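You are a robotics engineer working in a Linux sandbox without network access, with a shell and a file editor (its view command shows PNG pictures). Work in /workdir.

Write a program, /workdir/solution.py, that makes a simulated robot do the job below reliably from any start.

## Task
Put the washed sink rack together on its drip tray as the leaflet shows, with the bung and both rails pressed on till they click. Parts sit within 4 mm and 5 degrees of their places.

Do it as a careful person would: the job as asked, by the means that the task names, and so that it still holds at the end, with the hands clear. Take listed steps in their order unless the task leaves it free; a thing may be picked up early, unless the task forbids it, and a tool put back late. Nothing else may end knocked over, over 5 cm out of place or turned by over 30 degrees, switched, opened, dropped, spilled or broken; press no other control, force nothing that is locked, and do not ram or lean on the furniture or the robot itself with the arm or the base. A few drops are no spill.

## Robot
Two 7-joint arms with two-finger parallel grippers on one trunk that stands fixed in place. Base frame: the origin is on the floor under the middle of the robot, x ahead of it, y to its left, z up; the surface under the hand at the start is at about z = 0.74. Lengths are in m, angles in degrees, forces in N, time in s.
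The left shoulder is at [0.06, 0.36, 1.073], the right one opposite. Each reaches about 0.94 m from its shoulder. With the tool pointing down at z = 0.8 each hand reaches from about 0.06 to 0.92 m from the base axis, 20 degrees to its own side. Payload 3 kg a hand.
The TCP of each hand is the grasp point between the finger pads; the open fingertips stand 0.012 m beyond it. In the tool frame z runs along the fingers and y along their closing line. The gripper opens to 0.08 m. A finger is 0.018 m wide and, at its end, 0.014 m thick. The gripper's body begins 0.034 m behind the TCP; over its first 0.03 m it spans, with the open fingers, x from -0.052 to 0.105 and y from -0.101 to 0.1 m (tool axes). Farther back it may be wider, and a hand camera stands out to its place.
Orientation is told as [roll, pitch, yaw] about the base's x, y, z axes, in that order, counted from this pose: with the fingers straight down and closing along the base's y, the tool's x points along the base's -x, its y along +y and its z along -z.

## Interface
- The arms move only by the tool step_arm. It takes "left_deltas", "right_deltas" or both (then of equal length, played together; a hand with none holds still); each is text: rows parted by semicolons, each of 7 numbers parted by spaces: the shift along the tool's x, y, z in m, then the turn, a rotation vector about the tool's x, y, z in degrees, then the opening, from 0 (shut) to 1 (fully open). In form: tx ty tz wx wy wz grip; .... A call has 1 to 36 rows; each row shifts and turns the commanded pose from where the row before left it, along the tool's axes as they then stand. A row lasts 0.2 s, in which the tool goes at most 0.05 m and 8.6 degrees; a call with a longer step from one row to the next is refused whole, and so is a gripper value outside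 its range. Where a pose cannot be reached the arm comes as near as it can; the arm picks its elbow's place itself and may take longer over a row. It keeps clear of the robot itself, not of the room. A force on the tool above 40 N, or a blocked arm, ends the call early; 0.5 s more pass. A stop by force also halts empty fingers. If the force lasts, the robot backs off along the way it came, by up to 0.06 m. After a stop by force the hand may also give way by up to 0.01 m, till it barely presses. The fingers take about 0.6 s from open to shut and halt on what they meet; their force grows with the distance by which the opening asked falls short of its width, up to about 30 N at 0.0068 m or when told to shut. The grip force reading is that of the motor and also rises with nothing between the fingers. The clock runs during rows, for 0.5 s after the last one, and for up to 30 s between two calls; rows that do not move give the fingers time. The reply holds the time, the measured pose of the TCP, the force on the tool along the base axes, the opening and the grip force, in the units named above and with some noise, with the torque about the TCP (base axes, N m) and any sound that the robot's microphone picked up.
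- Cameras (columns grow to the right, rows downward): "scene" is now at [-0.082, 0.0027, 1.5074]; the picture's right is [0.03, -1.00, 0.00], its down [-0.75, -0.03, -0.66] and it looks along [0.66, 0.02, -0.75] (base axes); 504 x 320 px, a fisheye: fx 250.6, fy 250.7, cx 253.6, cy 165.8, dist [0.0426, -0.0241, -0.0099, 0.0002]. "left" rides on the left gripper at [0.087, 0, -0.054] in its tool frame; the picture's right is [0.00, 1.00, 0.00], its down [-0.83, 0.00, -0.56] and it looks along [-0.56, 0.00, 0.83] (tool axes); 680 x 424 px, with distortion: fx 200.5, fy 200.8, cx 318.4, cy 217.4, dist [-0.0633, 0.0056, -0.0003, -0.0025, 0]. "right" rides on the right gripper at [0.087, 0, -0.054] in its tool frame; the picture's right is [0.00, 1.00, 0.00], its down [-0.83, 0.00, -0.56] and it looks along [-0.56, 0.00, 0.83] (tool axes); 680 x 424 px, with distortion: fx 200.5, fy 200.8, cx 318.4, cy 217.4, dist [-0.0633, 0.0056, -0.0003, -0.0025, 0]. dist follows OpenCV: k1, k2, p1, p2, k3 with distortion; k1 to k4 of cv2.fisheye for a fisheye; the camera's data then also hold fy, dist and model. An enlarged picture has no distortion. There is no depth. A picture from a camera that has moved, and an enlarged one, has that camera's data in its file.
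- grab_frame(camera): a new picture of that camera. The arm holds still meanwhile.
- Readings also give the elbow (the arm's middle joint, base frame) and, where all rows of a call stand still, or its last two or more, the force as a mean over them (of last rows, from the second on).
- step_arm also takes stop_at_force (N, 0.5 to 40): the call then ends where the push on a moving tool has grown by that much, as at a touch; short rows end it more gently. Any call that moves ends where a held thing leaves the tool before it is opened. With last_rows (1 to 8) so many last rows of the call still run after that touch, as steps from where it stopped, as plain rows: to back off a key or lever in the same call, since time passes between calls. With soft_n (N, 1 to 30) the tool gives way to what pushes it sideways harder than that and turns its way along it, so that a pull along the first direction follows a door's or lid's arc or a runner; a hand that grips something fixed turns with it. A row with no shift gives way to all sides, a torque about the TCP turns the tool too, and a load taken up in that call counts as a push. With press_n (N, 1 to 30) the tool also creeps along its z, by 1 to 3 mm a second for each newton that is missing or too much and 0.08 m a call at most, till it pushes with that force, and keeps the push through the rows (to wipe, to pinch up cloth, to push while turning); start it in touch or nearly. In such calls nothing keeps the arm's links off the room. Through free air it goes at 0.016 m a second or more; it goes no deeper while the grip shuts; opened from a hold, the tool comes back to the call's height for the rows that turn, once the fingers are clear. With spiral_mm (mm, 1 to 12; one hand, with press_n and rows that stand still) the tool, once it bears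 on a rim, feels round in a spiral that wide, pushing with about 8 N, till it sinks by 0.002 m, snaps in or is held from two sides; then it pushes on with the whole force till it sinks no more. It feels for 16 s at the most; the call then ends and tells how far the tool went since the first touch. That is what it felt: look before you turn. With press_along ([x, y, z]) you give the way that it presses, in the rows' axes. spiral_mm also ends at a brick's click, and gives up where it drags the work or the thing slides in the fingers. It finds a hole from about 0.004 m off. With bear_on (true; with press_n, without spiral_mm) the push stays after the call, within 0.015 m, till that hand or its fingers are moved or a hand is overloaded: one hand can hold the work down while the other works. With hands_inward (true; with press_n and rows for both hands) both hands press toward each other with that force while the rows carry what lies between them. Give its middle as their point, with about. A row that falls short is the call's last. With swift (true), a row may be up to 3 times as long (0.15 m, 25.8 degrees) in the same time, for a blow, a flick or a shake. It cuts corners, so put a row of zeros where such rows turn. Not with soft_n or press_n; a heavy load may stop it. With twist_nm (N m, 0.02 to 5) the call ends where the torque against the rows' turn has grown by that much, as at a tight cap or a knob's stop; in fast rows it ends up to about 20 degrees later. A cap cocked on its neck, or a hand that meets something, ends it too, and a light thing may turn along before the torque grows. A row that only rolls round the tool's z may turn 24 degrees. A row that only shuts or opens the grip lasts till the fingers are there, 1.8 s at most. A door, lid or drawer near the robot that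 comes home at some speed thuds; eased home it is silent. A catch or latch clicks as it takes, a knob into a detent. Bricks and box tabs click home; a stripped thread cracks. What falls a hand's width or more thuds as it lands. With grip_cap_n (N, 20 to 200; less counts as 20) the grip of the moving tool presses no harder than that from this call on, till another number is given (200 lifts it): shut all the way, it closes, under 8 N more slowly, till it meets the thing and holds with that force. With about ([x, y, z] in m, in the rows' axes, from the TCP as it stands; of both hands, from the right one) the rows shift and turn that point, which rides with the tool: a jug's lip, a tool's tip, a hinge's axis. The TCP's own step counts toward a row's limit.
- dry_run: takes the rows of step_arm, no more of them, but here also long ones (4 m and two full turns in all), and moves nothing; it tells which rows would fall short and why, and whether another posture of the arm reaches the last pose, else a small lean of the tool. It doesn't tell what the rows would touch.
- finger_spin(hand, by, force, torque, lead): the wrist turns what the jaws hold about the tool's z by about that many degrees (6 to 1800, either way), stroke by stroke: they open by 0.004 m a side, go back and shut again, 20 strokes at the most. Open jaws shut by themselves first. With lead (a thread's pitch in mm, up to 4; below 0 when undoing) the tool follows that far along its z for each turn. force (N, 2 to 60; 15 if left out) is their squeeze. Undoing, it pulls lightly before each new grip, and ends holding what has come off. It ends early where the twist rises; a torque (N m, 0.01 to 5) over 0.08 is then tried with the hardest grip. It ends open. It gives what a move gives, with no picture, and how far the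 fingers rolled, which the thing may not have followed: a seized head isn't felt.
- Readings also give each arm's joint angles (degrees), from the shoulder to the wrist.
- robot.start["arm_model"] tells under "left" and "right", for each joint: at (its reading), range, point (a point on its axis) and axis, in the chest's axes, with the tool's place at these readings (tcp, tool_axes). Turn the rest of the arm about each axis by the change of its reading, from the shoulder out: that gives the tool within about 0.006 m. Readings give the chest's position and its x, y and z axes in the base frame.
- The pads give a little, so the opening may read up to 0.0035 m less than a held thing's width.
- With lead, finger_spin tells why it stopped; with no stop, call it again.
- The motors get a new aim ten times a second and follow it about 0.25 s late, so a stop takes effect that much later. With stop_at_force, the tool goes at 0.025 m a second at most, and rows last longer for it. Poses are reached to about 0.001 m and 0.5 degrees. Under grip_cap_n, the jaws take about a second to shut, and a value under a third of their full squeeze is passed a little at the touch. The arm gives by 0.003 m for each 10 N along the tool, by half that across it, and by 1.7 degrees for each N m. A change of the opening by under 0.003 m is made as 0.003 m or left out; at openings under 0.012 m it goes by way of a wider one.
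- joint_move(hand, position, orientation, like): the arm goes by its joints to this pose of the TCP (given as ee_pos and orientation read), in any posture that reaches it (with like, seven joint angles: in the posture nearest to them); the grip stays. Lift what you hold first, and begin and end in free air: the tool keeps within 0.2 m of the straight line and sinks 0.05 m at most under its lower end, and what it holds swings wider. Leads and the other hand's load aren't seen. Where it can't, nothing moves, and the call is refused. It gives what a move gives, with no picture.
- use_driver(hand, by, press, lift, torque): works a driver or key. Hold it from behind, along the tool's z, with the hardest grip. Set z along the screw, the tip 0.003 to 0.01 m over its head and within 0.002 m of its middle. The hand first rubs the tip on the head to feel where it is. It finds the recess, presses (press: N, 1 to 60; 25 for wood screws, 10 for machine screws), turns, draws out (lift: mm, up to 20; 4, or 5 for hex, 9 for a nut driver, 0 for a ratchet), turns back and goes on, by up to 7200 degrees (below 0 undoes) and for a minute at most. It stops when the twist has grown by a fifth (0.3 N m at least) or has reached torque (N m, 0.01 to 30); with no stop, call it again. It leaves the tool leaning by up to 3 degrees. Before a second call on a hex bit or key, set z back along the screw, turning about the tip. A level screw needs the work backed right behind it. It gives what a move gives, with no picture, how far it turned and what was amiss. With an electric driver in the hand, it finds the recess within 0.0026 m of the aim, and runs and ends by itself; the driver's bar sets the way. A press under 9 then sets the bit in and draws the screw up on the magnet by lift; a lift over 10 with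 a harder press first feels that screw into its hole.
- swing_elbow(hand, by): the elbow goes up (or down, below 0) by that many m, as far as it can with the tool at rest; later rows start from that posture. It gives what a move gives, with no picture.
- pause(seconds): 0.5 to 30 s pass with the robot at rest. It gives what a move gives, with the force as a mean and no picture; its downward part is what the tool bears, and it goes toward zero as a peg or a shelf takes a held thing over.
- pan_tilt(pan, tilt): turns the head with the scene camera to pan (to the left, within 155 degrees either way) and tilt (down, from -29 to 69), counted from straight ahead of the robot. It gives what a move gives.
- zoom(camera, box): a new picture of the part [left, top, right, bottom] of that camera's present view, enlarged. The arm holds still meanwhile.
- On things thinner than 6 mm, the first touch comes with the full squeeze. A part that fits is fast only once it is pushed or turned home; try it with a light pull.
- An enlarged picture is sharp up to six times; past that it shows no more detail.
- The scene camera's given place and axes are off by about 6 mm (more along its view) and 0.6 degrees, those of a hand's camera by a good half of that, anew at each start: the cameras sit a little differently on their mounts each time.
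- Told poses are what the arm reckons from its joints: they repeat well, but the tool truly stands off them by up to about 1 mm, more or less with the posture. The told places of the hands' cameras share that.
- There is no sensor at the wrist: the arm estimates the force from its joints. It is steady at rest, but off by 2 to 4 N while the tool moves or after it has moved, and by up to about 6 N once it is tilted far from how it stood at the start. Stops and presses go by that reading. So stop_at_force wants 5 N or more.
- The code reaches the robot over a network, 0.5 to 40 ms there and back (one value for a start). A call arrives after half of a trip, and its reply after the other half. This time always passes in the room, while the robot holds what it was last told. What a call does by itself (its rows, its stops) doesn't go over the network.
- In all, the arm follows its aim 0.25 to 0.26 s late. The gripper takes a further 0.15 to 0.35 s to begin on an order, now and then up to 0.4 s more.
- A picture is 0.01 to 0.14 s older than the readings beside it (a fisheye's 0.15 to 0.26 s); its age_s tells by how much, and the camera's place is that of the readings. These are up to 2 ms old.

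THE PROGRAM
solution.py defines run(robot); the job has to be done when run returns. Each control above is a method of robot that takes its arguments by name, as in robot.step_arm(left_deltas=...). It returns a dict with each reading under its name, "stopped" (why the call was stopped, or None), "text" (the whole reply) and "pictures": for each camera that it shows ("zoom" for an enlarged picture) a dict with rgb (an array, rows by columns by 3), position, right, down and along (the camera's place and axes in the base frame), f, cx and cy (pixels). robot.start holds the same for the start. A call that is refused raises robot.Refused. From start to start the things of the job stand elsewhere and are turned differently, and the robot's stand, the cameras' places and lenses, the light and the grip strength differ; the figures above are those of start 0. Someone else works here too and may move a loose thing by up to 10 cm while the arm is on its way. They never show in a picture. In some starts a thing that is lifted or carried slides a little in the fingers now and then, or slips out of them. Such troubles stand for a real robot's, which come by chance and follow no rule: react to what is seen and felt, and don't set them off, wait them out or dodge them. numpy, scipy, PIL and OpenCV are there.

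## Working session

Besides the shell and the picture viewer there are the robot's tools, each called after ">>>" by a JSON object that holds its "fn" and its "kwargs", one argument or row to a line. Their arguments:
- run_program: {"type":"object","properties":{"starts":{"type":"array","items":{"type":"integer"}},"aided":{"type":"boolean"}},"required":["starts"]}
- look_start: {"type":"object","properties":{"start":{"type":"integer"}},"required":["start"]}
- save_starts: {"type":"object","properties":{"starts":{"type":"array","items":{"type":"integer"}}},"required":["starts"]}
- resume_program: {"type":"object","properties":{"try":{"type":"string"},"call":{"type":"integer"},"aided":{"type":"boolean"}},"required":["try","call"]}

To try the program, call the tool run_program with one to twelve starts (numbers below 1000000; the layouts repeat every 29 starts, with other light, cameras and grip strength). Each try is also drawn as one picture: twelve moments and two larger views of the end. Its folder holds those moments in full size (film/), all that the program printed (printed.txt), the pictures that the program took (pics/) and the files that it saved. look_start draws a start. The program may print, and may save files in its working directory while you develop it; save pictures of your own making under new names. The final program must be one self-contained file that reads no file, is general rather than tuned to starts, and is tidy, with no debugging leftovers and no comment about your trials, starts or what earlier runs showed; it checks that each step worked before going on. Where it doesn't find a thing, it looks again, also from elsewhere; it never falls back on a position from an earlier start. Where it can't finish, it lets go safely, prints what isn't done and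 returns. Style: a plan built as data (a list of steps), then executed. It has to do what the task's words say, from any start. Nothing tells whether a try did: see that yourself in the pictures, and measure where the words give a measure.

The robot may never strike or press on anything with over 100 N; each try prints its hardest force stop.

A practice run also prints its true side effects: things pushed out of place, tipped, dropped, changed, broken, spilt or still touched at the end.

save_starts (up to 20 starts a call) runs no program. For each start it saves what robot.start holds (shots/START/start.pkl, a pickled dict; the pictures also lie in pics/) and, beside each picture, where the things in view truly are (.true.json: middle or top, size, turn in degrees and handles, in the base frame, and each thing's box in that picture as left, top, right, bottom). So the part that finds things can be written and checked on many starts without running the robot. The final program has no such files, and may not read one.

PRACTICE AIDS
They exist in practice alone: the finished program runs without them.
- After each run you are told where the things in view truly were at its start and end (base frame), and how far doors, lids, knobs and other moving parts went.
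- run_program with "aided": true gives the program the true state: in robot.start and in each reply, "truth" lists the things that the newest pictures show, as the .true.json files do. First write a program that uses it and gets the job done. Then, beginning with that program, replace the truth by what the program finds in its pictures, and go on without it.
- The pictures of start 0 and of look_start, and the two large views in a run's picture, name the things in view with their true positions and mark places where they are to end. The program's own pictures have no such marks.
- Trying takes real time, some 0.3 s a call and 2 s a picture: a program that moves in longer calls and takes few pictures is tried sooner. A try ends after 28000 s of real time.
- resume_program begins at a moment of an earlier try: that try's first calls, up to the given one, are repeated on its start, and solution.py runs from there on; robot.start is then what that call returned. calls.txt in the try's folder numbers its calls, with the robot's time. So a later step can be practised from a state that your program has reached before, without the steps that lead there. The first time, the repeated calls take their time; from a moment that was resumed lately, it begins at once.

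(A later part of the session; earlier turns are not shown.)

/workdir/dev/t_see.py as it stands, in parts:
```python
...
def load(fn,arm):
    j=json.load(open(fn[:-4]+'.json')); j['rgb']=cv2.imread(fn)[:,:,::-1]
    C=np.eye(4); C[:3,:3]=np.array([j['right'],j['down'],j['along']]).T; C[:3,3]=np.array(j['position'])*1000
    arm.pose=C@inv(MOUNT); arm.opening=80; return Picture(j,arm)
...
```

```bash
cd /workdir; cat src/e_planning.py src/f_scene.py src/g_job.py
```

```text
# ------------------------------------------------------------------------- planning

@dataclass
class Grip:
    """The tool's pose on a part: as it comes, and as it stands once the pads have lined the part up."""
    coming: np.ndarray
    holding: np.ndarray
    width: float
    play: float
    cost: float


def grips_round(spot, width, play, cost, yaws=(0, 180), pitches=(0,), rolls=(0,), depths=(0,), round_bar=False):
    """Grips with `spot` between the pads, `depth` nearer to the fingertips than the TCP."""
    for yaw, pitch, roll, depth in itertools.product(yaws, pitches, rolls, depths):
        upright = shift(*spot) @ spin(Z, yaw) @ spin(Y, pitch)
        coming, holding = (upright @ spin(X, angle) @ DOWN @ shift(z=-depth) for angle in (roll, roll * round_bar))
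        effort = abs(pitch) / 15 + abs(roll) / (30 if round_bar else 4) + abs(depth - depths[0]) / 3
        yield Grip(coming, holding, width, play, cost + effort)


def all_grips(kind):
    pitches = (0, 8, -8, 16, -16, 24, -24, 32, -32)
    if kind == "bung":
        yield from grips_round((0, 0, 18), 26, 4, 0, range(0, 360, 10), pitches[:5], (0, 6, -6), (4.5, 7))
    if kind == "end":
        for x in np.arange(-65, 66, 13):
            yield from grips_round((x, 0, 42), 24, 3, (x / 30) ** 2, pitches=pitches, rolls=(0, 4, -4), depths=(0, 3, 6))
    if kind == "rod":
        for x, yaw in itertools.product((30, 40), (0, 180)):
            yield from grips_round((x if yaw else -x, 0, 0), 10, 3.5, (x - 30) / 10, (yaw,), pitches[:3],
                                   range(-32, 33, 4), (4, 6, 8), round_bar=True)
    if kind == "rail":
        for x, play in itertools.product(np.arange(-40, 41, 10), (4, 2.5)):
            yield from grips_round((x, 0, 7), 24, play, (x / 25) ** 2 + 4 - play, pitches=pitches[:5],
                                   rolls=(0, 4, -4, 8, -8), depths=(7, 9, 11))
    if kind == "hoop":
        for x in (0, 10, -10, 20, -20):
            yield from grips_round((x, 0, 65), 6, 5, (x / 15) ** 2, pitches=pitches, rolls=(0, 10, -10, 20, -20),
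                                   depths=(3,), round_bar=True)
    if kind == "holder":
        for x in (0, 10, -10, 20, -20):
            yield from grips_round((x, 0, 83), 50, 5, (x / 15) ** 2, pitches=pitches, depths=(0, 4, 8))
        for x in (33.5, -33.5):
            yield from grips_round((x, 0, 83), 3, 6, 0.5, (90, 270), pitches, depths=(0, 4))
    if kind == "divider":
        for x in (0, 10, -10, 20, -20):
            yield from grips_round((x, 0, 100), 3, 6, (x / 15) ** 2, pitches=pitches, depths=(3,))


def room_round(boxes, pose, things):
    """The least gap between each box at `pose` and the table or any of the things."""
    middles, halves = (boxes[:, :3] + boxes[:, 3:]) / 2, (boxes[:, 3:] - boxes[:, :3]) / 2
    gaps = moved(pose, middles)[:, 2] - halves @ np.abs(pose[2, :3]) - TABLE
    low, high, back = boxes[:, :3].min(0) - 20, boxes[:, 3:].max(0) + 20, inv(pose)
    for thing in things:
        corners = moved(back @ thing.pose, thing.shape.corners)
        if (corners.min(0) < high).all() and (corners.max(0) > low).all():
            points = moved(back @ thing.pose, thing.shape.cloud)
            points = points[((points > low) & (points < high)).all(1)]
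            if len(points):
                gaps = np.minimum(gaps, box_gaps(points, boxes).min(0))
    return np.minimum(gaps, 20)


def hand_room(tool, opening, things, part):
    """The room that the hand has to spare; only its fingers may come near `part`."""
    body = room_round(HAND_BODY, tool, [*things, part]) - (2, 3, 10, 4, 4, 4)
    return min(body.min(), room_round(finger_boxes(opening), tool, things).min())


def stance_cost(arm, tool, opening, things, part):
    """What speaks against the hand standing there: too far a reach, too little room."""
    reach = min(arm.reach_to_spare(tool), arm.reach_to_spare(shift(z=30) @ tool))
    if reach < 0:
        return np.inf
    room = min(hand_room(tool @ shift(z=-back), opening, things, part) for back in (0, 20))
    return 2 * np.exp(-reach / 8) + 8 * np.exp(-room / 1.5) if room > -1 else np.inf


def best_grip(arm, part, seats, things):
    """The cheapest way to take the part and set it on one of the seats: cost, grip, seat."""
    best, things = (np.inf, None, None), [thing for thing in things if thing is not part]
    setting = {}
    for grip in sorted(all_grips(part.kind), key=lambda grip: grip.cost):
        if grip.cost >= best[0]:
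            break
        cost = grip.cost + stance_cost(arm, part.pose @ grip.coming, grip.width + 2 * grip.play, things, part)
        for seat in seats:
            if cost < best[0]:
                tool = seat @ grip.holding
                key = (tool.round(1) + 0.0).tobytes()
                if key not in setting:
                    setting[key] = stance_cost(arm, tool, grip.width + 3, things, Thing(part.kind, seat))
                    setting[key] += norm(arm.posture(tool)[4:]) / 40
                if cost + setting[key] < best[0]:
                    best = cost + setting[key], grip, seat
    return best

# ---------------------------------------------------------------------------- scene

WORKTOP = ((490, 990), (-560, 720))
LEAFLET_LEAN = spin(Y, 25)
FLAT, FREE = np.array([1, 1, 0, 0, 0, 1]), np.array([1, 1, 1, 0.3, 0.3, 0.3])

# Target, distance, yaw and lean of each arm's first looks.
SURVEY = {
    "right": [((730, 70, TABLE), 290, 25, 10), ((760, 20, TABLE), 270, 85, 12), ((760, -290, TABLE), 300, 75, 0),
              ((740, -240, TABLE), 330, 0, 0), ((760, -220, TABLE), 300, -60, 0), ((700, 50, TABLE), 300, -35, 6)],
    "left": [((760, 130, TABLE), 290, -25, 8), ((700, 140, TABLE), 300, 45, 6), ((760, 450, TABLE), 330, 0, 0),
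             ((770, 230, TABLE), 280, -85, 5)]}

# The turns about the vertical at which to look for each kind.
TURNS = {"tray": range(0, 360, 3), "leaflet": range(-32, 33, 4), "holder": range(0, 180, 8), "end": range(0, 360, 4),
         "divider": range(0, 180, 8), "rail": range(0, 180, 4), "bung": [0], "block": range(0, 180, 6),
         "rest": range(0, 180, 3)}


def upright_at(pose):
    return shift(*pose[:3, 3]) @ spin(Z, heading(pose))


def search(kind, pictures, known, area=WORKTOP, stance=shift(z=TABLE), spread=3 * FLAT):
    """A thing of this kind that is not yet known, or None."""
    ruled_out = list(known)
    for _ in range(4):
        offers = []
        for pose in likely_poses(kind, pictures, area, stance, TURNS[kind], 4, ruled_out):
            found = fit(Thing(kind, pose), pictures, spread, known, upright_at(pose))
            thing = Thing(kind, found.pose)
            offers.append((found.support + colour_share(thing, pictures, known) / 2, found, thing))
        if not offers:
            return None
        score, found, thing = max(offers, key=lambda offer: offer[0])
        note("search", kind, thing.pose[:3, 3], round(heading(thing.pose)), round(score, 2), round(found.support, 2), found.count)
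        if found.support > 0.38 and score > 0.75 and found.count > 60:
            return thing
        ruled_out.append(thing)
    return None

# ------------------------------------------------------------------------------ job

@dataclass
class Step:
    """Put a part of this kind at `place` on the thing named `base`; it goes in by `depth`."""
    name: str
    kind: str
    base: str
    place: np.ndarray
    depth: float
    clicks: bool = False


PLAN = [
    Step("bung", "bung", "tray", shift(*DRAIN, 7), 8.7, clicks=True),
    Step("right end", "end", "tray", shift(*RIGHT_POCKET, TRAY_FLOOR), 11.6),
    Step("left end", "end", "tray", shift(*LEFT_POCKET, TRAY_FLOOR) @ HALF_TURN, 11.6),
    *[Step(f"rod {i + 1}", "rod", "left end", shift((i - 3) * NOTCH_PITCH, 115, 44) @ spin(Z, 90), 11)
      for i in range(7)],
    Step("left rail", "rail", "left end", shift(z=END_HEIGHT), 10, clicks=True),
    Step("right rail", "rail", "right end", shift(z=END_HEIGHT), 10, clicks=True),
    Step("left hoop", "hoop", "left rail", shift(z=4), 10),
    Step("right hoop", "hoop", "right rail", shift(z=4), 10),
    Step("holder", "holder", "tray", shift(*HOLDER_POCKET, TRAY_FLOOR), 11.6),
    Step("divider", "divider", "holder", shift(z=3), 87),
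]

# The turns of a part that leave it looking the same.
ALIKE = {"bung": [spin(Z, turn) for turn in range(0, 360, 10)], "end": [np.eye(4)],
         "rod": [spin(Z, turn) @ spin(X, roll) for turn in (0, 180) for roll in range(-72, 73, 8)],
         **dict.fromkeys(("rail", "hoop", "holder", "divider"), [np.eye(4), HALF_TURN])}


class Job:
    def __init__(self, robot):
        self.robot = robot
        self.arms = {side: Arm(robot, side) for side in ("right", "left")}
        self.things, self.named = [], {}
        self.held = None
        self.active = None

    # ---- moving about

    def park(self, arm):
        self.travel(arm, tool_pose((480, 470 * arm.sign, 1020), 0))

    def use(self, arm):
        """Gets the other arm out of the way."""
        if self.active is not arm:
            self.park(self.arms["left" if arm.side == "right" else "right"])
            self.active = arm

    def travel(self, arm, target):
        """Up, across and down, no higher than needed."""
        others = [thing for thing in self.things if not self.held or thing is not self.held[0]]

        def clear(tool):
            room = room_round(np.r_[HAND_BODY, finger_boxes(arm.grip)], tool, others).min()
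            if self.held:
                room = min(room, room_round(self.held[0].shape.boxes, tool @ self.held[1], others).min())
            return room > 9

        for rise in range(0, 250, 12):
            top = max(arm.aim[2, 3], target[2, 3]) + rise
            start, end = (shift(z=top - pose[2, 3]) @ pose for pose in (arm.aim, target))
            if all(clear(tool) for tool in [start, *arm.line(start, end, 14)]):
                break
        arm.go(start, end, target, pace=25 if self.held else 40)

    # ---- finding things

    def survey(self):
        pictures = {}
        for side, arm in self.arms.items():
            self.use(arm)
            pictures[side] = []
            for view in SURVEY[side]:
                arm.go(arm.view(*view), pace=45)
                pictures[side].append(arm.look())
            arm.table_colour = table_colour(pictures[side])
            tray = search("tray", pictures[side][:1], [], spread=np.array([4, 4, 3, 0.4, 0.4, 2]))
            tray.pose = shift(z=TABLE - tray.pose[2, 3]) @ upright_at(tray.pose)
            for _ in range(2):
                tray.pose = calibrate(arm, tray, pictures[side])
            note("calibrated", side, tray.pose[:3, 3], heading(tray.pose), untwist(inv(arm.told_mount) @ arm.mount), arm.zoom)
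        self.things, self.named = [tray], {"tray": tray}
        both = pictures["right"] + pictures["left"]
        self.things.append(search("leaflet", both, self.things, ((880, 1150), (-300, 500)),
                                  shift(z=TABLE) @ LEAFLET_LEAN, np.array([4, 6, 0, 0, 2, 2])))
        for kind in ("holder", "end", "end", "divider", "bung", "block", "rail", "rail", "rest"):
            thing = search(kind, both if kind == "rail" else pictures["left" if kind == "rest" else "right"], self.things)
            self.things.append(thing)
            if kind == "block":
                self.things += [Thing("hoop", thing.pose @ shift(0, way * BLOCK_PITCH / 2, 4)) for way in (1, -1)]
            if kind == "rest":
                self.things += [Thing("rod", thing.pose @ shift(i * REST_PITCH, 0, 19) @ spin(Z, 90)) for i in range(-3, 4)]

    def loose(self, kind):
        return [thing for thing in self.things if thing.kind == kind and thing not in self.named.values()]

    # ---- taking and setting down

    def choose(self, parts, seats, arms):
        offers = [(*best_grip(arm, part, seats, self.things), arm, part) for part in parts for arm in arms]
        return min(offers, key=lambda offer: offer[0])

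    def take(self, arm, part, grip):
        self.use(arm)
        arm.grip = grip.width + 2 * grip.play + 20
        self.travel(arm, shift(z=50) @ part.pose @ grip.coming)
        picture = arm.look(part.corners)
        found = fit(part, [picture], np.array([2, 2, 0.7, 0, 0, 2]), self.things, upright_at(part.pose))
        note("before take", part.kind, untwist(inv(part.pose) @ found.pose), round(found.support, 2), found.count)
        part.pose = shift(z=part.pose[2, 3] - found.pose[2, 3]) @ found.pose
        show(picture, self.things)
        arm.grip = grip.width + 2 * grip.play
        target = part.pose @ grip.coming
        arm.go(target @ shift(z=-25))
        reply = arm.follow(arm.line(arm.aim, target, 5), stop_at_force=12)
        if reply["stopped"]:
            raise Trouble("the hand met something")
        arm.set_grip(0)
        note("gripped", arm.opening, untwist(inv(target) @ arm.pose), arm.force)
        hold = inv(arm.pose) @ part.pose @ grip.coming @ inv(grip.holding)
        hold[1, 3] = inv(grip.holding)[1, 3]
        self.held = part, hold
        arm.go(shift(z=20) @ arm.aim, pace=6)

    def let_go(self, arm, grip):
        part, hold = self.held
        part.pose, self.held = arm.pose @ hold, None
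        arm.set_grip(grip.width + 4)
        arm.go(arm.aim @ shift(z=-25), pace=8)

    def set_down(self, arm, grip, seat):
        part, hold = self.held
        self.travel(arm, shift(z=15) @ seat @ inv(hold))
        arm.follow(arm.line(arm.aim, shift(z=-1.5) @ seat @ inv(hold), 2), stop_at_force=6)
        self.let_go(arm, grip)

    def fetch(self, step):
        seats = [self.named[step.base].pose @ step.place @ turn for turn in ALIKE[step.kind]]
        parts = self.loose(step.kind)
        if step.kind == "rod":
            parts = [min(parts, key=lambda rod: rod.middle[0])]
        cost, grip, seat, arm, part = self.choose(parts, seats, self.arms.values())
        if cost == np.inf:
            if step.kind == "hoop":
                stages = [self.named["right rail"].pose @ step.place @ turn for turn in ALIKE["hoop"]]
            else:
                stages = [self.named["tray"].pose @ shift(0, y, TRAY_FLOOR) @ spin(Z, turn) for y in (-35, -20) for turn in (0, 180)]
            cost, grip, seat, arm, part = self.choose(parts, stages, [self.arms["right"]])
            self.take(arm, part, grip)
            if step.kind == "hoop":
                self.insert(arm, grip, seat, PLAN[-3])
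            else:
                self.set_down(arm, grip, seat)
            cost, grip, seat, arm, part = self.choose([part], seats, self.arms.values())
        note(step.name, arm.side, round(cost, 1), grip.coming[:3, 3], arm.posture(part.pose @ grip.coming)[3:], arm.posture(seat @ grip.holding)[3:])
        self.take(arm, part, grip)
        return arm, grip, seat

    def insert(self, arm, grip, seat, step):
        part, hold = self.held
        base = self.named[step.base]
        place = inv(base.pose) @ seat
        aside = {"end": 30, "rail": 30, "hoop": 12}.get(step.kind, 0) * arm.sign * -1
        self.travel(arm, shift(0, aside, step.depth + 12) @ seat @ inv(hold))
        part.pose = arm.pose @ hold
        picture = arm.look(np.r_[part.corners, moved(seat, part.shape.corners)])
        found = fit(part, [picture], np.array([2, 0.4, 2, 0.4, 2, 0.4]), self.things, picture.tool)
        note("in hand", untwist(inv(picture.tool) @ found.pose @ inv(part.pose) @ picture.tool), round(found.support, 2), found.count)
        part.pose = found.pose
        hold = inv(picture.tool) @ part.pose
        self.held = part, hold
        found = fit(base, [picture], np.array([1, 1, 0.7, 0.1, 0.1, 0.4]), self.things)
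        note("base", untwist(inv(base.pose) @ found.pose), round(found.support, 2), found.count)
        base.pose = found.pose
        show(picture, self.things)
        seat = base.pose @ place
        target = seat @ inv(hold)
        arm.go(shift(z=step.depth + 12) @ target, shift(z=step.depth + 2.5) @ target, pace=8)
        note("above", untwist(inv(seat) @ arm.pose @ hold), arm.force)
        reply = arm.follow(arm.line(arm.aim, shift(z=-2) @ target, 1.5 if step.depth < 20 else 3), stop_at_force=8)
        note("down", untwist(inv(seat) @ arm.pose @ hold), arm.force, bool(reply["stopped"]), untwist(inv(arm.aim) @ arm.pose))
        if step.clicks:
            reply = arm.follow([shift(z=-i) @ arm.aim for i in range(1, 30)], stop_at_force=28)
            note("pressed", untwist(inv(seat) @ arm.pose @ hold), arm.force, re.findall("heard.*|stopped in.{60}", reply["text"]))
        self.let_go(arm, grip)
        picture = arm.look(part.corners)
        found = fit(part, [picture], np.array([1, 1, 2, 1, 1, 1]), self.things)
        note("after", untwist(inv(seat) @ found.pose), round(found.support, 2), found.count)
        part.pose = seat
        show(picture, self.things)
        return part

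    def do(self, step):
        arm, grip, seat = self.fetch(step)
        self.named[step.name] = self.insert(arm, grip, seat, step)


def run(robot):
    job = Job(robot)
    job.survey()
    for step in PLAN:
        job.do(step)
```

```bash
cd /workdir; cat dev/build.py dev/hooks.py dev/off.py dev/t_plan.py dev/xbase.py dev/mont.py dev/t_det.py dev/t_top.py; cat runs/014_start10/printed.txt | cut -c1-200 | head -90
```

```text
import sys,glob,base64,zlib
# usage: build.py final | build.py LAST [state.pkl] [extra.py]
parts=[open(f).read() for f in sorted(glob.glob('/workdir/src/*.py'))]
a=sys.argv[1:]
if a[0]!='final':
    st=[x for x in a if x.endswith('.pkl')]
    parts+=[open('/workdir/dev/hooks.py').read(),'LAST = %d\nSTATE = %r\n'%(int(a[0]),base64.b64encode(zlib.compress(open(st[0],'rb').read())).decode() if st else '')]
    parts+=[open(x).read() for x in a if x.endswith('.py')]
open('/workdir/solution.py','w').write(''.join(parts))


# ======================= development hooks =======================
import pickle, base64, time, zlib
np.set_printoptions(precision=1, suppress=True, linewidth=200)
_calls = [0]; _shown = [0]
def note(*a):
    print(_calls[0], *[round(float(x), 3) if isinstance(x, (float, np.floating)) else x for x in a], flush=True)
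def show(pic, things, tag=''):
    im = np.clip(pic.rgb, 0, 255).astype(np.uint8)[:, :, ::-1].copy()
    for t in things:
        P, _, _ = model_edges(t, pic, things)
        for u, v in pic.pixels(P): cv2.circle(im, (int(u * 8), int(v * 8)), 5, (0, 255, 0), -1, cv2.LINE_AA, 3)
    cv2.imwrite('o_%03d%s.jpg' % (_calls[0], tag), cv2.rotate(im, cv2.ROTATE_180))
    pickle.dump([(t.kind, t.pose) for t in things], open('t_%03d%s.pkl' % (_calls[0], tag), 'wb'))
_look = Arm.look
def _spy_look(a, *x, **k):
    pic = _look(a, *x, **k)
    pickle.dump(dict(pose=a.pose, opening=a.opening, mount=a.mount, told_mount=a.told_mount, zoom=a.zoom, table_colour=a.table_colour, side=a.side), open('p_%03d.pkl' % _calls[0], 'wb'))
    return pic
Arm.look = _spy_look
class _Spy:
    def __init__(s, r): s._r = r; s.start = r.start; s.Refused = r.Refused
    def __getattr__(s, n):
        f = getattr(s._r, n)
        def g(**k):
            _calls[0] += 1
            r = f(**k)
            with open('replies.txt', 'a') as o: o.write('%d %s %s\n   %s\n' % (_calls[0], n, {a: (b if len(str(b)) < 60 else '%d rows' % len(str(b).split(';'))) for a, b in k.items()}, r['text'].replace('\n', ' ')))
            return r
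        return g
def _dump(job, i):
    st = dict(i=i, calls=_calls[0], things=[(t.kind, t.pose) for t in job.things], named={n: job.things.index(t) for n, t in job.named.items()},
              active=job.active and job.active.side, arms={s: {k: v for k, v in vars(a).items() if k not in ('robot', 'lens')} for s, a in job.arms.items()},
              lens={s: {k: v for k, v in a.lens.items() if k != 'rgb'} for s, a in job.arms.items()},
              extra={k: v for k, v in vars(job).items() if k not in ('robot', 'arms', 'things', 'named', 'active', 'held')})
    pickle.dump(st, open('state_%02d_call%d.pkl' % (i, _calls[0]), 'wb'))
def _load(robot, st):
    job = Job.__new__(Job); job.robot = robot; job.arms = {}; job.held = None
    for s, d in st['arms'].items():
        a = Arm.__new__(Arm); vars(a).update(d); a.robot = robot; a.lens = st['lens'][s]; job.arms[s] = a
    job.things = [Thing(k, p) for k, p in st['things']]; job.named = {n: job.things[i] for n, i in st['named'].items()}
    job.active = job.arms.get(st['active']); vars(job).update(st['extra']); _calls[0] = st['calls']
    return job
def run(robot):
    robot = _Spy(robot); t0 = time.time()
    if STATE:
        st = pickle.loads(zlib.decompress(base64.b64decode(STATE))); job = _load(robot, st); first = st['i']
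    else:
        job = Job(robot); job.survey(); first = 0
    for i in range(first, LAST):
        _dump(job, i); job.do(PLAN[i])
    _dump(job, LAST); note('real', round(time.time() - t0))
import sys,glob,json,time,pickle
exec(''.join(open(f).read() for f in sorted(glob.glob('/workdir/src/*.py'))))
np.set_printoptions(precision=2,suppress=True,linewidth=170)
def truth(s):
    T={}
    for c in ('scene','right','left'):
        for t in json.load(open(f'/workdir/shots/{s}/pics/000_{c}.true.json'))['things']: T[(t['name'],tuple(t['centre']))]=t
    K={'rack end':'end','rack rod':'rod','plate hoop':'hoop','chopstick holder':'holder','cross divider':'divider','drain bung':'bung','clamp rail':'rail'}
    return [Thing(K[t['name']],shift(t['centre'][0]*1000,t['centre'][1]*1000,{'rack rod':759,'plate hoop':744}.get(t['name'],740))@spin(Z,t['yaw']+90*(-1 if t['name']=='rack rod' else 1))) for t in T.values()]
def survey_data(run):
    s=int(run.split('start')[1])
    class R: start=pickle.load(open(f'/workdir/shots/{s}/start.pkl','rb'))
    arms={h:Arm(R,h) for h in('left','right')}; pics={h:[] for h in arms}
    for (h,p0,p1),fn in zip(pickle.load(open(f'/workdir/runs/{run}/log.pkl','rb')),sorted(glob.glob(f'/workdir/runs/{run}/pics/*zoom.png'))):
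        j=json.load(open(fn[:-4]+'.json')); j['rgb']=cv2.imread(fn)[:,:,::-1]; arms[h].pose=p0; pics[h].append(Picture(j,arms[h]))
    return s,arms,pics
def overlay(pic,things,scale=1):
    im=np.clip(pic.rgb,0,255).astype(np.uint8)[:,:,::-1].copy()
    if scale!=1: im=cv2.resize(im,None,fx=scale,fy=scale,interpolation=cv2.INTER_CUBIC)
    for t in things:
        P,_,_=model_edges(t,pic,things)
        for u,v in (pic.pixels(P)+.5)*scale-.5: cv2.circle(im,(int(u*8),int(v*8)),5,(0,255,0),-1,cv2.LINE_AA,3)
    return cv2.rotate(im,cv2.ROTATE_180)
def sheet(fn,ims,cols):
    H,W=ims[0].shape[:2]; M=np.zeros((-(-len(ims)//cols)*H,cols*W,3),np.uint8)
    for k,i in enumerate(ims): M[k//cols*H:k//cols*H+i.shape[0],k%cols*W:k%cols*W+i.shape[1]]=i[:H,:W]
    cv2.imwrite(fn,M)
def note(*a): print(*a)
def show(*a): pass
class _A: pass
def load_pic(run,n,arm=None):
    d=pickle.load(open(f'/workdir/runs/{run}/p_{n:03d}.pkl','rb')); fn=f'/workdir/runs/{run}/pics/{n:03d}_zoom'
    if arm is None: arm=_A(); vars(arm).update(d)
    else: arm.pose,arm.opening=d['pose'],d['opening']
    j=json.load(open(fn+'.json')); j['rgb']=cv2.imread(fn+'.png')[:,:,::-1]; return Picture(j,arm)
def load_things(run,n,tag=''): return [Thing(k,p) for k,p in pickle.load(open(f'/workdir/runs/{run}/t_{n:03d}{tag}.pkl','rb'))]
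exec(open('/workdir/dev/off.py').read())
class R: start=pickle.load(open(f'/workdir/shots/0/start.pkl','rb'))
A={h:Arm(R,h) for h in('left','right')}
def layout(s):
    T=truth(s); tray=Thing('tray',shift(775,100,TABLE)); of=lambda k:[t for t in T if t.kind==k]
    rods=sorted(of('rod'),key=lambda t:t.pose[0,3]); hoops=of('hoop')
    T+=[tray,Thing('leaflet',shift(985,60,TABLE)@spin(Y,25))]
    if len(rods)==7: T.append(Thing('rest',shift(z=-19)@rods[3].pose@spin(Z,-90)))
    if len(hoops)==2: p=hoops[0].pose.copy(); p[:3,3]=(hoops[0].pose[:3,3]+hoops[1].pose[:3,3])/2-4*Z; T.append(Thing('block',p))
    return T,tray,rods,of
def show(name,h,t,seats,T):
    t0=time.time(); c,g,seat=best_grip(A[h],t,seats,T); a=A[h]
    if g is None: print('  ',name,h,'NONE <<<<<<<<<<<<<<<<<'); t.pose=seats[0]; return
    o=[x for x in T if x is not t]; pk=t.pose@g.coming; pl=seat@g.holding
    if c>THR: print('  ',name,h,'cost %.1f'%c,'at',g.coming[:3,3].round(),'pick',a.posture(pk)[3:].round(),'reach %.0f room %.1f'%(a.reach_to_spare(pk),hand_room(pk,g.width+2*g.play,o,t)),'| place',a.posture(pl)[3:].round(),'reach %.0f room %.1f'%(a.reach_to_spare(pl),hand_room(pl,g.width+3,o,Thing(t.kind,seat))),'%.1fs'%(time.time()-t0))
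    t.pose=seat
both=lambda p:[p,p@HALF_TURN]
THR=float(sys.argv[1])
for s in map(int,sys.argv[2:]):
    T,tray,rods,of=layout(s); print('start',s,len(T)); P=tray.pose
    if of('bung'): show('bung','right',of('bung')[0],[P@shift(*DRAIN,6.9)@spin(Z,a) for a in range(0,360,10)],T)
    ends=sorted(of('end'),key=lambda t:-t.pose[1,3])
    if len(ends)<2: continue
    LE=P@shift(*LEFT_POCKET,4)@HALF_TURN; RE=P@shift(*RIGHT_POCKET,4)
    show('endR','right',ends[0],[RE],T)
    show('endL>','right',ends[1],[P@shift(0,y,4)@HALF_TURN for y in(-20,-30)],T)
    show('endL','left',ends[1],[LE],T)
    for i,r in enumerate(rods): show('rod%d'%i,'left',r,[P@shift(78-26*i,35,48)@spin(Z,y)@spin(X,a) for y in(90,-90) for a in range(-80,81,8)],T)
    rails=sorted(of('rail'),key=lambda t:-t.pose[1,3])
    for r,h,e in zip(rails,('left','right'),(LE,RE)): show('rail',h,r,both(e@shift(z=50)),T)
    hoops=sorted(of('hoop'),key=lambda t:t.pose[1,3])
    if len(hoops)==2:
      show('hoop>','right',hoops[0],both(RE@shift(z=54)),T); show('hoopL','left',hoops[0],both(LE@shift(z=54)),T); show('hoopR','right',hoops[1],both(RE@shift(z=54)),T)
    if of('holder'): show('holder','right',of('holder')[0],both(P@shift(*HOLDER_POCKET,4)),T)
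    if of('divider'): show('divider','right',of('divider')[0],both(P@shift(*HOLDER_POCKET,7)),T)

def brief(r,h):
    t=r['text']; tail=t[t.index('head pan, tilt'):].split('\n',1)[1:] if 'head pan' in t else ''
    print(r['t'],[round(v*1000,1) for v in r[h+'_ee_pos']],r[h+'_orientation'],r.get(h+'_mean force',r[h+'_force']),r[h+'_opening'],str(tail)[:230])
    return r
def boot(robot):
    robot=_Spy(robot); job=_load(robot,pickle.loads(zlib.decompress(base64.b64decode(STATE))))
    for a in job.arms.values(): a.read(robot.start); a.aim=a.pose
    return job
import sys,cv2,numpy as np
# usage: mont.py out cols [r180] files...
out=sys.argv[1]; cols=int(sys.argv[2]); fs=sys.argv[3:]
rot=False; sc=1
while fs[0] in('r180',) or fs[0].startswith('x='):
    if fs[0]=='r180': rot=True
    else: sc=float(fs[0][2:])
    fs=fs[1:]
ims=[cv2.imread(f) for f in fs]
if rot: ims=[cv2.rotate(i,cv2.ROTATE_180) for i in ims]
if sc!=1: ims=[cv2.resize(i,None,fx=sc,fy=sc,interpolation=cv2.INTER_AREA if sc<1 else cv2.INTER_CUBIC) for i in ims]
H=max(i.shape[0] for i in ims);W=max(i.shape[1] for i in ims)
rows=(len(ims)+cols-1)//cols
M=np.zeros((rows*H,cols*W,3),np.uint8)
for k,i in enumerate(ims):
    y,x=k//cols*H,k%cols*W
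    M[y:y+i.shape[0],x:x+i.shape[1]]=i
    cv2.putText(M,fs[k].split('/')[-1][:22],(x+3,y+14),0,.45,(0,255,255),1)
cv2.imwrite(out,M)
exec(open('/workdir/dev/off.py').read())
def note(*a): print('  ',*a[1:]) if VERB else 0
VERB=1
for run in sys.argv[1:]:
    s,arms,pics=survey_data(run); print(run); T=truth(s); t0=time.time()
    for h in('left','right'):
        a=arms[h]; P=pics[h]; a.table_colour=table_colour(P)
        tray=Thing('tray',shift(776,100,TABLE)); tray.pose=calibrate(a,tray,P)
    things=[tray]; R=pics['right']; L=pics['left']
    things.append(search('leaflet',R+L,things,((880,1150),(-300,500)),shift(z=TABLE)@LEAFLET_LEAN,np.array([4,6,0,0,2,2])))
    for kind in ("holder", "end", "end", "divider", "bung", "block", "rail", "rail", "rest"):
        t=search(kind,R+L if kind=='rail' else L if kind=='rest' else R,things); things.append(t)
        m=min(norm(t.pose[:2,3]-o.pose[:2,3]) for o in T)
        if m>2.5 and kind!='block': print('MISS',kind,m)
    print(round(time.time()-t0))
src=open('/workdir/dev/t_plan.py').read(); exec(src[:src.index('THR=float')])
ims=[]
for s in map(int,sys.argv[1:]):
    T,tray,rods,of=layout(s); im=np.full((520,560,3),255,np.uint8)
    for t in T:
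        for b in t.shape.boxes:
            if t.kind=='leaflet': continue
            c=moved(t.pose,[(b[0],b[1],0),(b[3],b[1],0),(b[3],b[4],0),(b[0],b[4],0)])
            cv2.polylines(im,[np.c_[140-c[:,1],1000-c[:,0]].astype(np.int32)],True,(0,0,255) if t.kind=='bung' else (0,0,0),1)
    cv2.putText(im,str(s),(500,30),0,1,(0,0,0)); ims.append(im)
sheet('/tmp/m.png',ims,3)
13 search tray [775.8  96.5 746.4] -1 1.32 0.86 1012
13 calibrated right [775.2  99.3 740. ] -0.096 [ 1.3 -3.5  4.3  0.1  0.3 -0.3] 1.004
22 search tray [778.8 103.8 738.8] 0 1.21 0.76 1012
22 calibrated left [776.3 100.2 740. ] -0.001 [-3.8 -1.1 -1.4 -0.2 -0.1  0.1] 0.998
22 search leaflet [989.   49.5 740. ] -7 1.0 0.54 727
22 search holder [ 621.2 -239.6  740. ] 17 1.05 0.55 854
22 search end [ 822.5 -115.6  740. ] 7 1.25 0.75 2060
22 search end [ 795.5 -186.4  740. ] -175 1.26 0.76 1548
22 search divider [ 730.5 -344.9  740. ] 159 1.05 0.59 759
22 search bung [ 602.7 -152.   740. ] 0 1.18 0.68 316
22 search block [ 922.8 -294.6  740. ] 10 1.14 0.72 628
22 search rail [615.7 -16.6 740. ] 95 1.12 0.63 1603
22 search rail [564.2 144.6 740. ] 88 1.01 0.54 1455
22 search rest [737.9 458.  740. ] 162 0.97 0.5 933
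22 bung left 0.8 [-0.   0.  22.5] [-70.  -0.  -0.   0.] [-90.  -0.   0.   0.]
24 before take bung [ 1.4 -0.5  0.2 -0.   0.  -0. ] 0.87 99
27 gripped 24.9 [ 0.2 -0.9  0.8 -0.2 -0.   0.1] [0.3 0.7 1.3]
30 in hand [-0.4  0.2 -0.  -0.  -0.1 -0. ] 0.74 53
30 base [-0.  -0.7  0.2 -0.  -0.  -0. ] 0.71 67
31 above [-0.7 -0.3 10.7 -0.2  0.1 -0.2] [-0.9 -0.3  0.6]
32 down [-0.1 -0.3  7.4 -0.2  0.  -0.2] [-0.5 -0.3  2.7] t: 87.1
left_ee_pos: [0.7157, -0.0371, 0.7762]
left_orientation: [0.1, 0.0, -90.3]
left_force: [-0.5, -0.3, 2.7]
left_moment: [-0.1, 0.08, 0.05]
left_opening: 0.0249
left_grip_force: 30.7
left_joint a
33 pressed [ 0.8 -0.2  3.6 -0.2 -0.3 -0.2] [-4.4  2.  17. ] t: 92.4
left_ee_pos: [0.7165, -0.0373, 0.7724]
left_orientation: [0.4, -0.1, -90.3]
left_force: [-4.4, 2.0, 17.0]
left_moment: [0.2, -0.09, 0.04]
left_opening: 0.0249
left_grip_force: 31.3
left_joint angles: [23.4, 64.5, 12.5, 62.3, -14.0, 54.2, -53.2]
left_elbow: [0.347, 0.2171, 1.1359]
right_ee_pos: [0.4799, -0.4697, 1.0203]
right_orientation: [0.0, 0.0, -0.2]
right_force: [-0.8, -0.1, -0.4]
right_moment: [0.16, -0.11, -0.03]
right_opening: 0.08
right_grip_force: 0.0
right_joint angles: [-17.5, -15.8, 2.9, 143.9, 1.0, 51.9, -15.3]
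right_elbow: [0.055, -0.3539, 1.4001]
left joints allow a turn about the tool's z of: [170.0, -190.0]
chest position: [-0.0005, 0.0002, 1.073]
chest axes: [[1.0, 0.0, 0.0005], [0.0, 1.0, -0.0001], [-0.0005, 0.0001, 1.0]]
head pan, tilt: [14.6, 60.5]
36 after [-0.6 -0.5  4.7 -0.4 -1.3 -0.2] 0.62 77
36 right end right 1.1 [-13.   0.  42.] [ 7.   1.  -7.9  0. ] [-0. -0. -8.  0.]
40 before take end [-0.4  0.   0.5 -0.  -0.  -0. ] 0.89 254
43 gripped 23.9 [-0.9  0.1 -0.3 -0.2  0.1  0.1] [-0.5 -0.   0.4]
46 in hand [ 0.1 -0.1 -0.6 -0.  -0.2 -0. ] 0.9 178
46 base [-1.2 -0.1  0.3  0.  -0.  -0.2] 0.78 375
47 above [ 0.8 -0.4 14.6 -0.2 -0.1 -0.2] [-0.5  0.7 -1. ]
48 down [ 1.1  0.2  0.4 -0.1 -0.1 -0.1] [-1.4 -1.6  4.7] None
51 after [ 1.3  0.   0.1  0.  -0.1 -0.2] 0.88 232
53 before take end [-0.5  0.1  0.5 -0.  -0.   0. ] 0.87 266
56 gripped 23.9 [ 0.7  0.   0.3 -0.2 -0.   0.1] [-0.2 -0.6  0.8]
61 left end left 0.1 [ 0.  0. 42.] [-0.   0.1 -0.   0. ] [-0.2 -0.  -0.   0. ]
65 before take end [-0.8 -1.4  0.   0.  -0.   0. ] 0.94 253
68 gripped 23.9 [-1.8  0.3 -0.3  0.4  0.2 -0.4] [-0.5 -0.8  2.2]
71 in hand [-0.2  0.6  0.   0.  -0.3 -0. ] 0.86 160
71 base [ 0.6  1.2  0.4  0.  -0.   0.3] 0.81 200
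72 above [-0.8 -0.3 13.4  0.1 -0.2  0.3] [ 1.1 -0.1  1.1]
73 down [-1.4 -0.  -0.6 -0.   0.3  0.1] [-0.1 -0.3  3.3] None
76 after [-1.2 -0.1 -1.   0.   0.3  0.4] 0.94 241
76 real 223
```

View /workdir/start0/pics/000_scene.png

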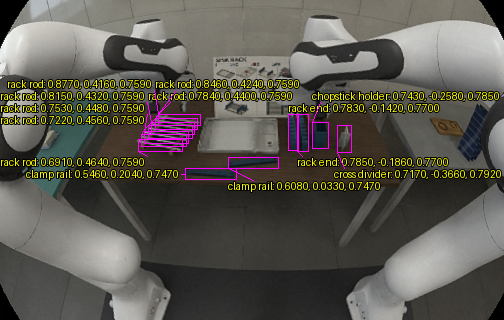

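```bash
cd /workdir; ls runs/017_start10 | head -50; ls runs/014_start10 | head -80 | tr '\n' ' '; python3 -c "
import json
d=json.load(open('shots/0/pics/000_scene.true.json')) if __import__('os').path.exists('shots/0/pics/000_scene.true.json') else None
print(json.dumps(d)[:3000])"; ls shots/0 shots/0/pics
```

```text
calls.txt
film
film.png
o_079.jpg
o_085.jpg
o_090.jpg
o_092.jpg
o_098.jpg
o_103.jpg
o_105.jpg
o_111.jpg
o_117.jpg
o_119.jpg
o_126.jpg
o_131.jpg
o_133.jpg
o_139.jpg
o_144.jpg
o_146.jpg
o_152.jpg
o_157.jpg
o_159.jpg
o_166.jpg
o_171.jpg
o_173.jpg
o_179.jpg
o_185.jpg
o_187.jpg
o_194.jpg
o_200.jpg
o_204.jpg
o_211.jpg
o_216.jpg
o_219.jpg
o_225.jpg
o_230.jpg
o_233.jpg
o_240.jpg
o_245.jpg
o_247.jpg
o_253.jpg
o_258.jpg
o_260.jpg
o_268.jpg
o_273.jpg
p_079.pkl
p_085.pkl
p_090.pkl
p_092.pkl
p_098.pkl
calls.txt film film.png o_024.jpg o_030.jpg o_036.jpg o_040.jpg o_046.jpg o_051.jpg o_053.jpg o_065.jpg o_071.jpg o_076.jpg p_003.pkl p_005.pkl p_007.pkl p_009.pkl p_011.pkl p_013.pkl p_016.pkl p_018.pkl p_020.pkl p_022.pkl p_024.pkl p_030.pkl p_036.pkl p_040.pkl p_046.pkl p_051.pkl p_053.pkl p_065.pkl p_071.pkl p_076.pkl pics printed.txt replies.txt solution.py state_00_call22.pkl state_01_call36.pkl state_02_call51.pkl state_03_call76.pkl t_024.pkl t_030.pkl t_036.pkl t_040.pkl t_046.pkl t_051.pkl t_053.pkl t_065.pkl t_071.pkl t_076.pkl {"time_s": 0.0, "things": [{"name": "rack end", "centre": [0.783, -0.142, 0.77], "size": [0.024, 0.196, 0.06], "yaw": -88.0, "tilt": 0, "foot_top_z": [0.74, 0.8], "box": [288, 114, 298, 150]}, {"name": "rack end", "centre": [0.785, -0.186, 0.77], "size": [0.024, 0.196, 0.06], "yaw": 90.0, "tilt": 0, "foot_top_z": [0.74, 0.8], "box": [297, 114, 308, 151]}, {"name": "rack rod", "centre": [0.691, 0.464, 0.759], "size": [0.01, 0.01, 0.242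], "yaw": 166.0, "tilt": 90, "foot_top_z": [0.754, 0.764], "box": [138, 139, 182, 151]}, {"name": "rack rod", "centre": [0.722, 0.456, 0.759], "size": [0.01, 0.01, 0.242], "yaw": 166.0, "tilt": 90, "foot_top_z": [0.754, 0.764], "box": [141, 134, 186, 146]}, {"name": "rack rod", "centre": [0.753, 0.448, 0.759], "size": [0.01, 0.01, 0.242], "yaw": 166.0, "tilt": 90, "foot_top_z": [0.754, 0.764], "box": [144, 131, 188, 143]}, {"name": "rack rod", "centre": [0.784, 0.44, 0.759], "size": [0.01, 0.01, 0.242], "yaw": 166.0, "tilt": 90, "foot_top_z": [0.754, 0.764], "box": [148, 125, 192, 138]}, {"name": "rack rod", "centre": [0.815, 0.432, 0.759], "size": [0.01, 0.01, 0.242], "yaw": 166.0, "tilt": 90, "foot_top_z": [0.754, 0.764], "box": [151, 122, 194, 134]}, {"name": "rack rod", "centre": [0.846, 0.424, 0.759], "size": [0.01, 0.01, 0.242], "yaw": 166.0, "tilt": 90, "foot_top_z": [0.754, 0.764], "box": [155, 118, 197, 129]}, {"name": "rack rod", "centre": [0.877, 0.416, 0.759], "size": [0.01, 0.01, 0.242], "yaw": 166.0, "tilt": 90, "foot_top_z": [0.754, 0.764], "box": [158, 114, 200, 125]}, {"name": "plate hoop", "centre": [0.936, -0.243, 0.778], "size": [0.006, 0.084, 0.068], "yaw": -83.0, "tilt": 0, "foot_top_z": [0.744, 0.812]}, {"name": "plate hoop", "centre": [0.941, -0.283, 0.778], "size": [0.006, 0.084, 0.068], "yaw": -83.0, "tilt": 0, "foot_top_z": [0.744, 0.812]}, {"name": "chopstick holder", "centre": [0.743, -0.258, 0.785], "size": [0.05, 0.07, 0.09], "yaw": -93.0, "tilt": 0, "foot_top_z": [0.74, 0.83], "box": [312, 122, 328, 148]}, {"name": "cross divider", "centre": [0.717, -0.366, 0.792], "size": [0.042, 0.062, 0.105], "yaw": -99.0, "tilt": 0, "foot_top_z": [0.74, 0.845], "box": [337, 125, 351, 152]}, {"name": "drain bung", "centre": [0.589, -0.198, 0.752], "size":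 [0.026, 0.026, 0.025], "yaw": -76.0, "tilt": 0, "foot_top_z": [0.74, 0.765]}, {"name": "clamp rail", "centre": [0.546, 0.204, 0.747], "size": [0.024, 0.2, 0.014], "yaw": -3.0, "tilt": 0, "foot_top_z": [0.74, 0.754], "box": [185, 168, 236, 179]}, {"name": "clamp rail", "centre": [0.608, 0.033, 0.747], "size": [0.024, 0.2, 0.014], "yaw": 9.0, "tilt": 0, "foot_top_z": [0.74, 0.754], "box": [228, 157, 278, 168]}]}
shots/0:
pics
start.pkl

shots/0/pics:
000_left.json
000_left.png
000_left.true.json
000_right.json
000_right.png
000_right.true.json
000_scene.json
000_scene.png
000_scene.true.json
```

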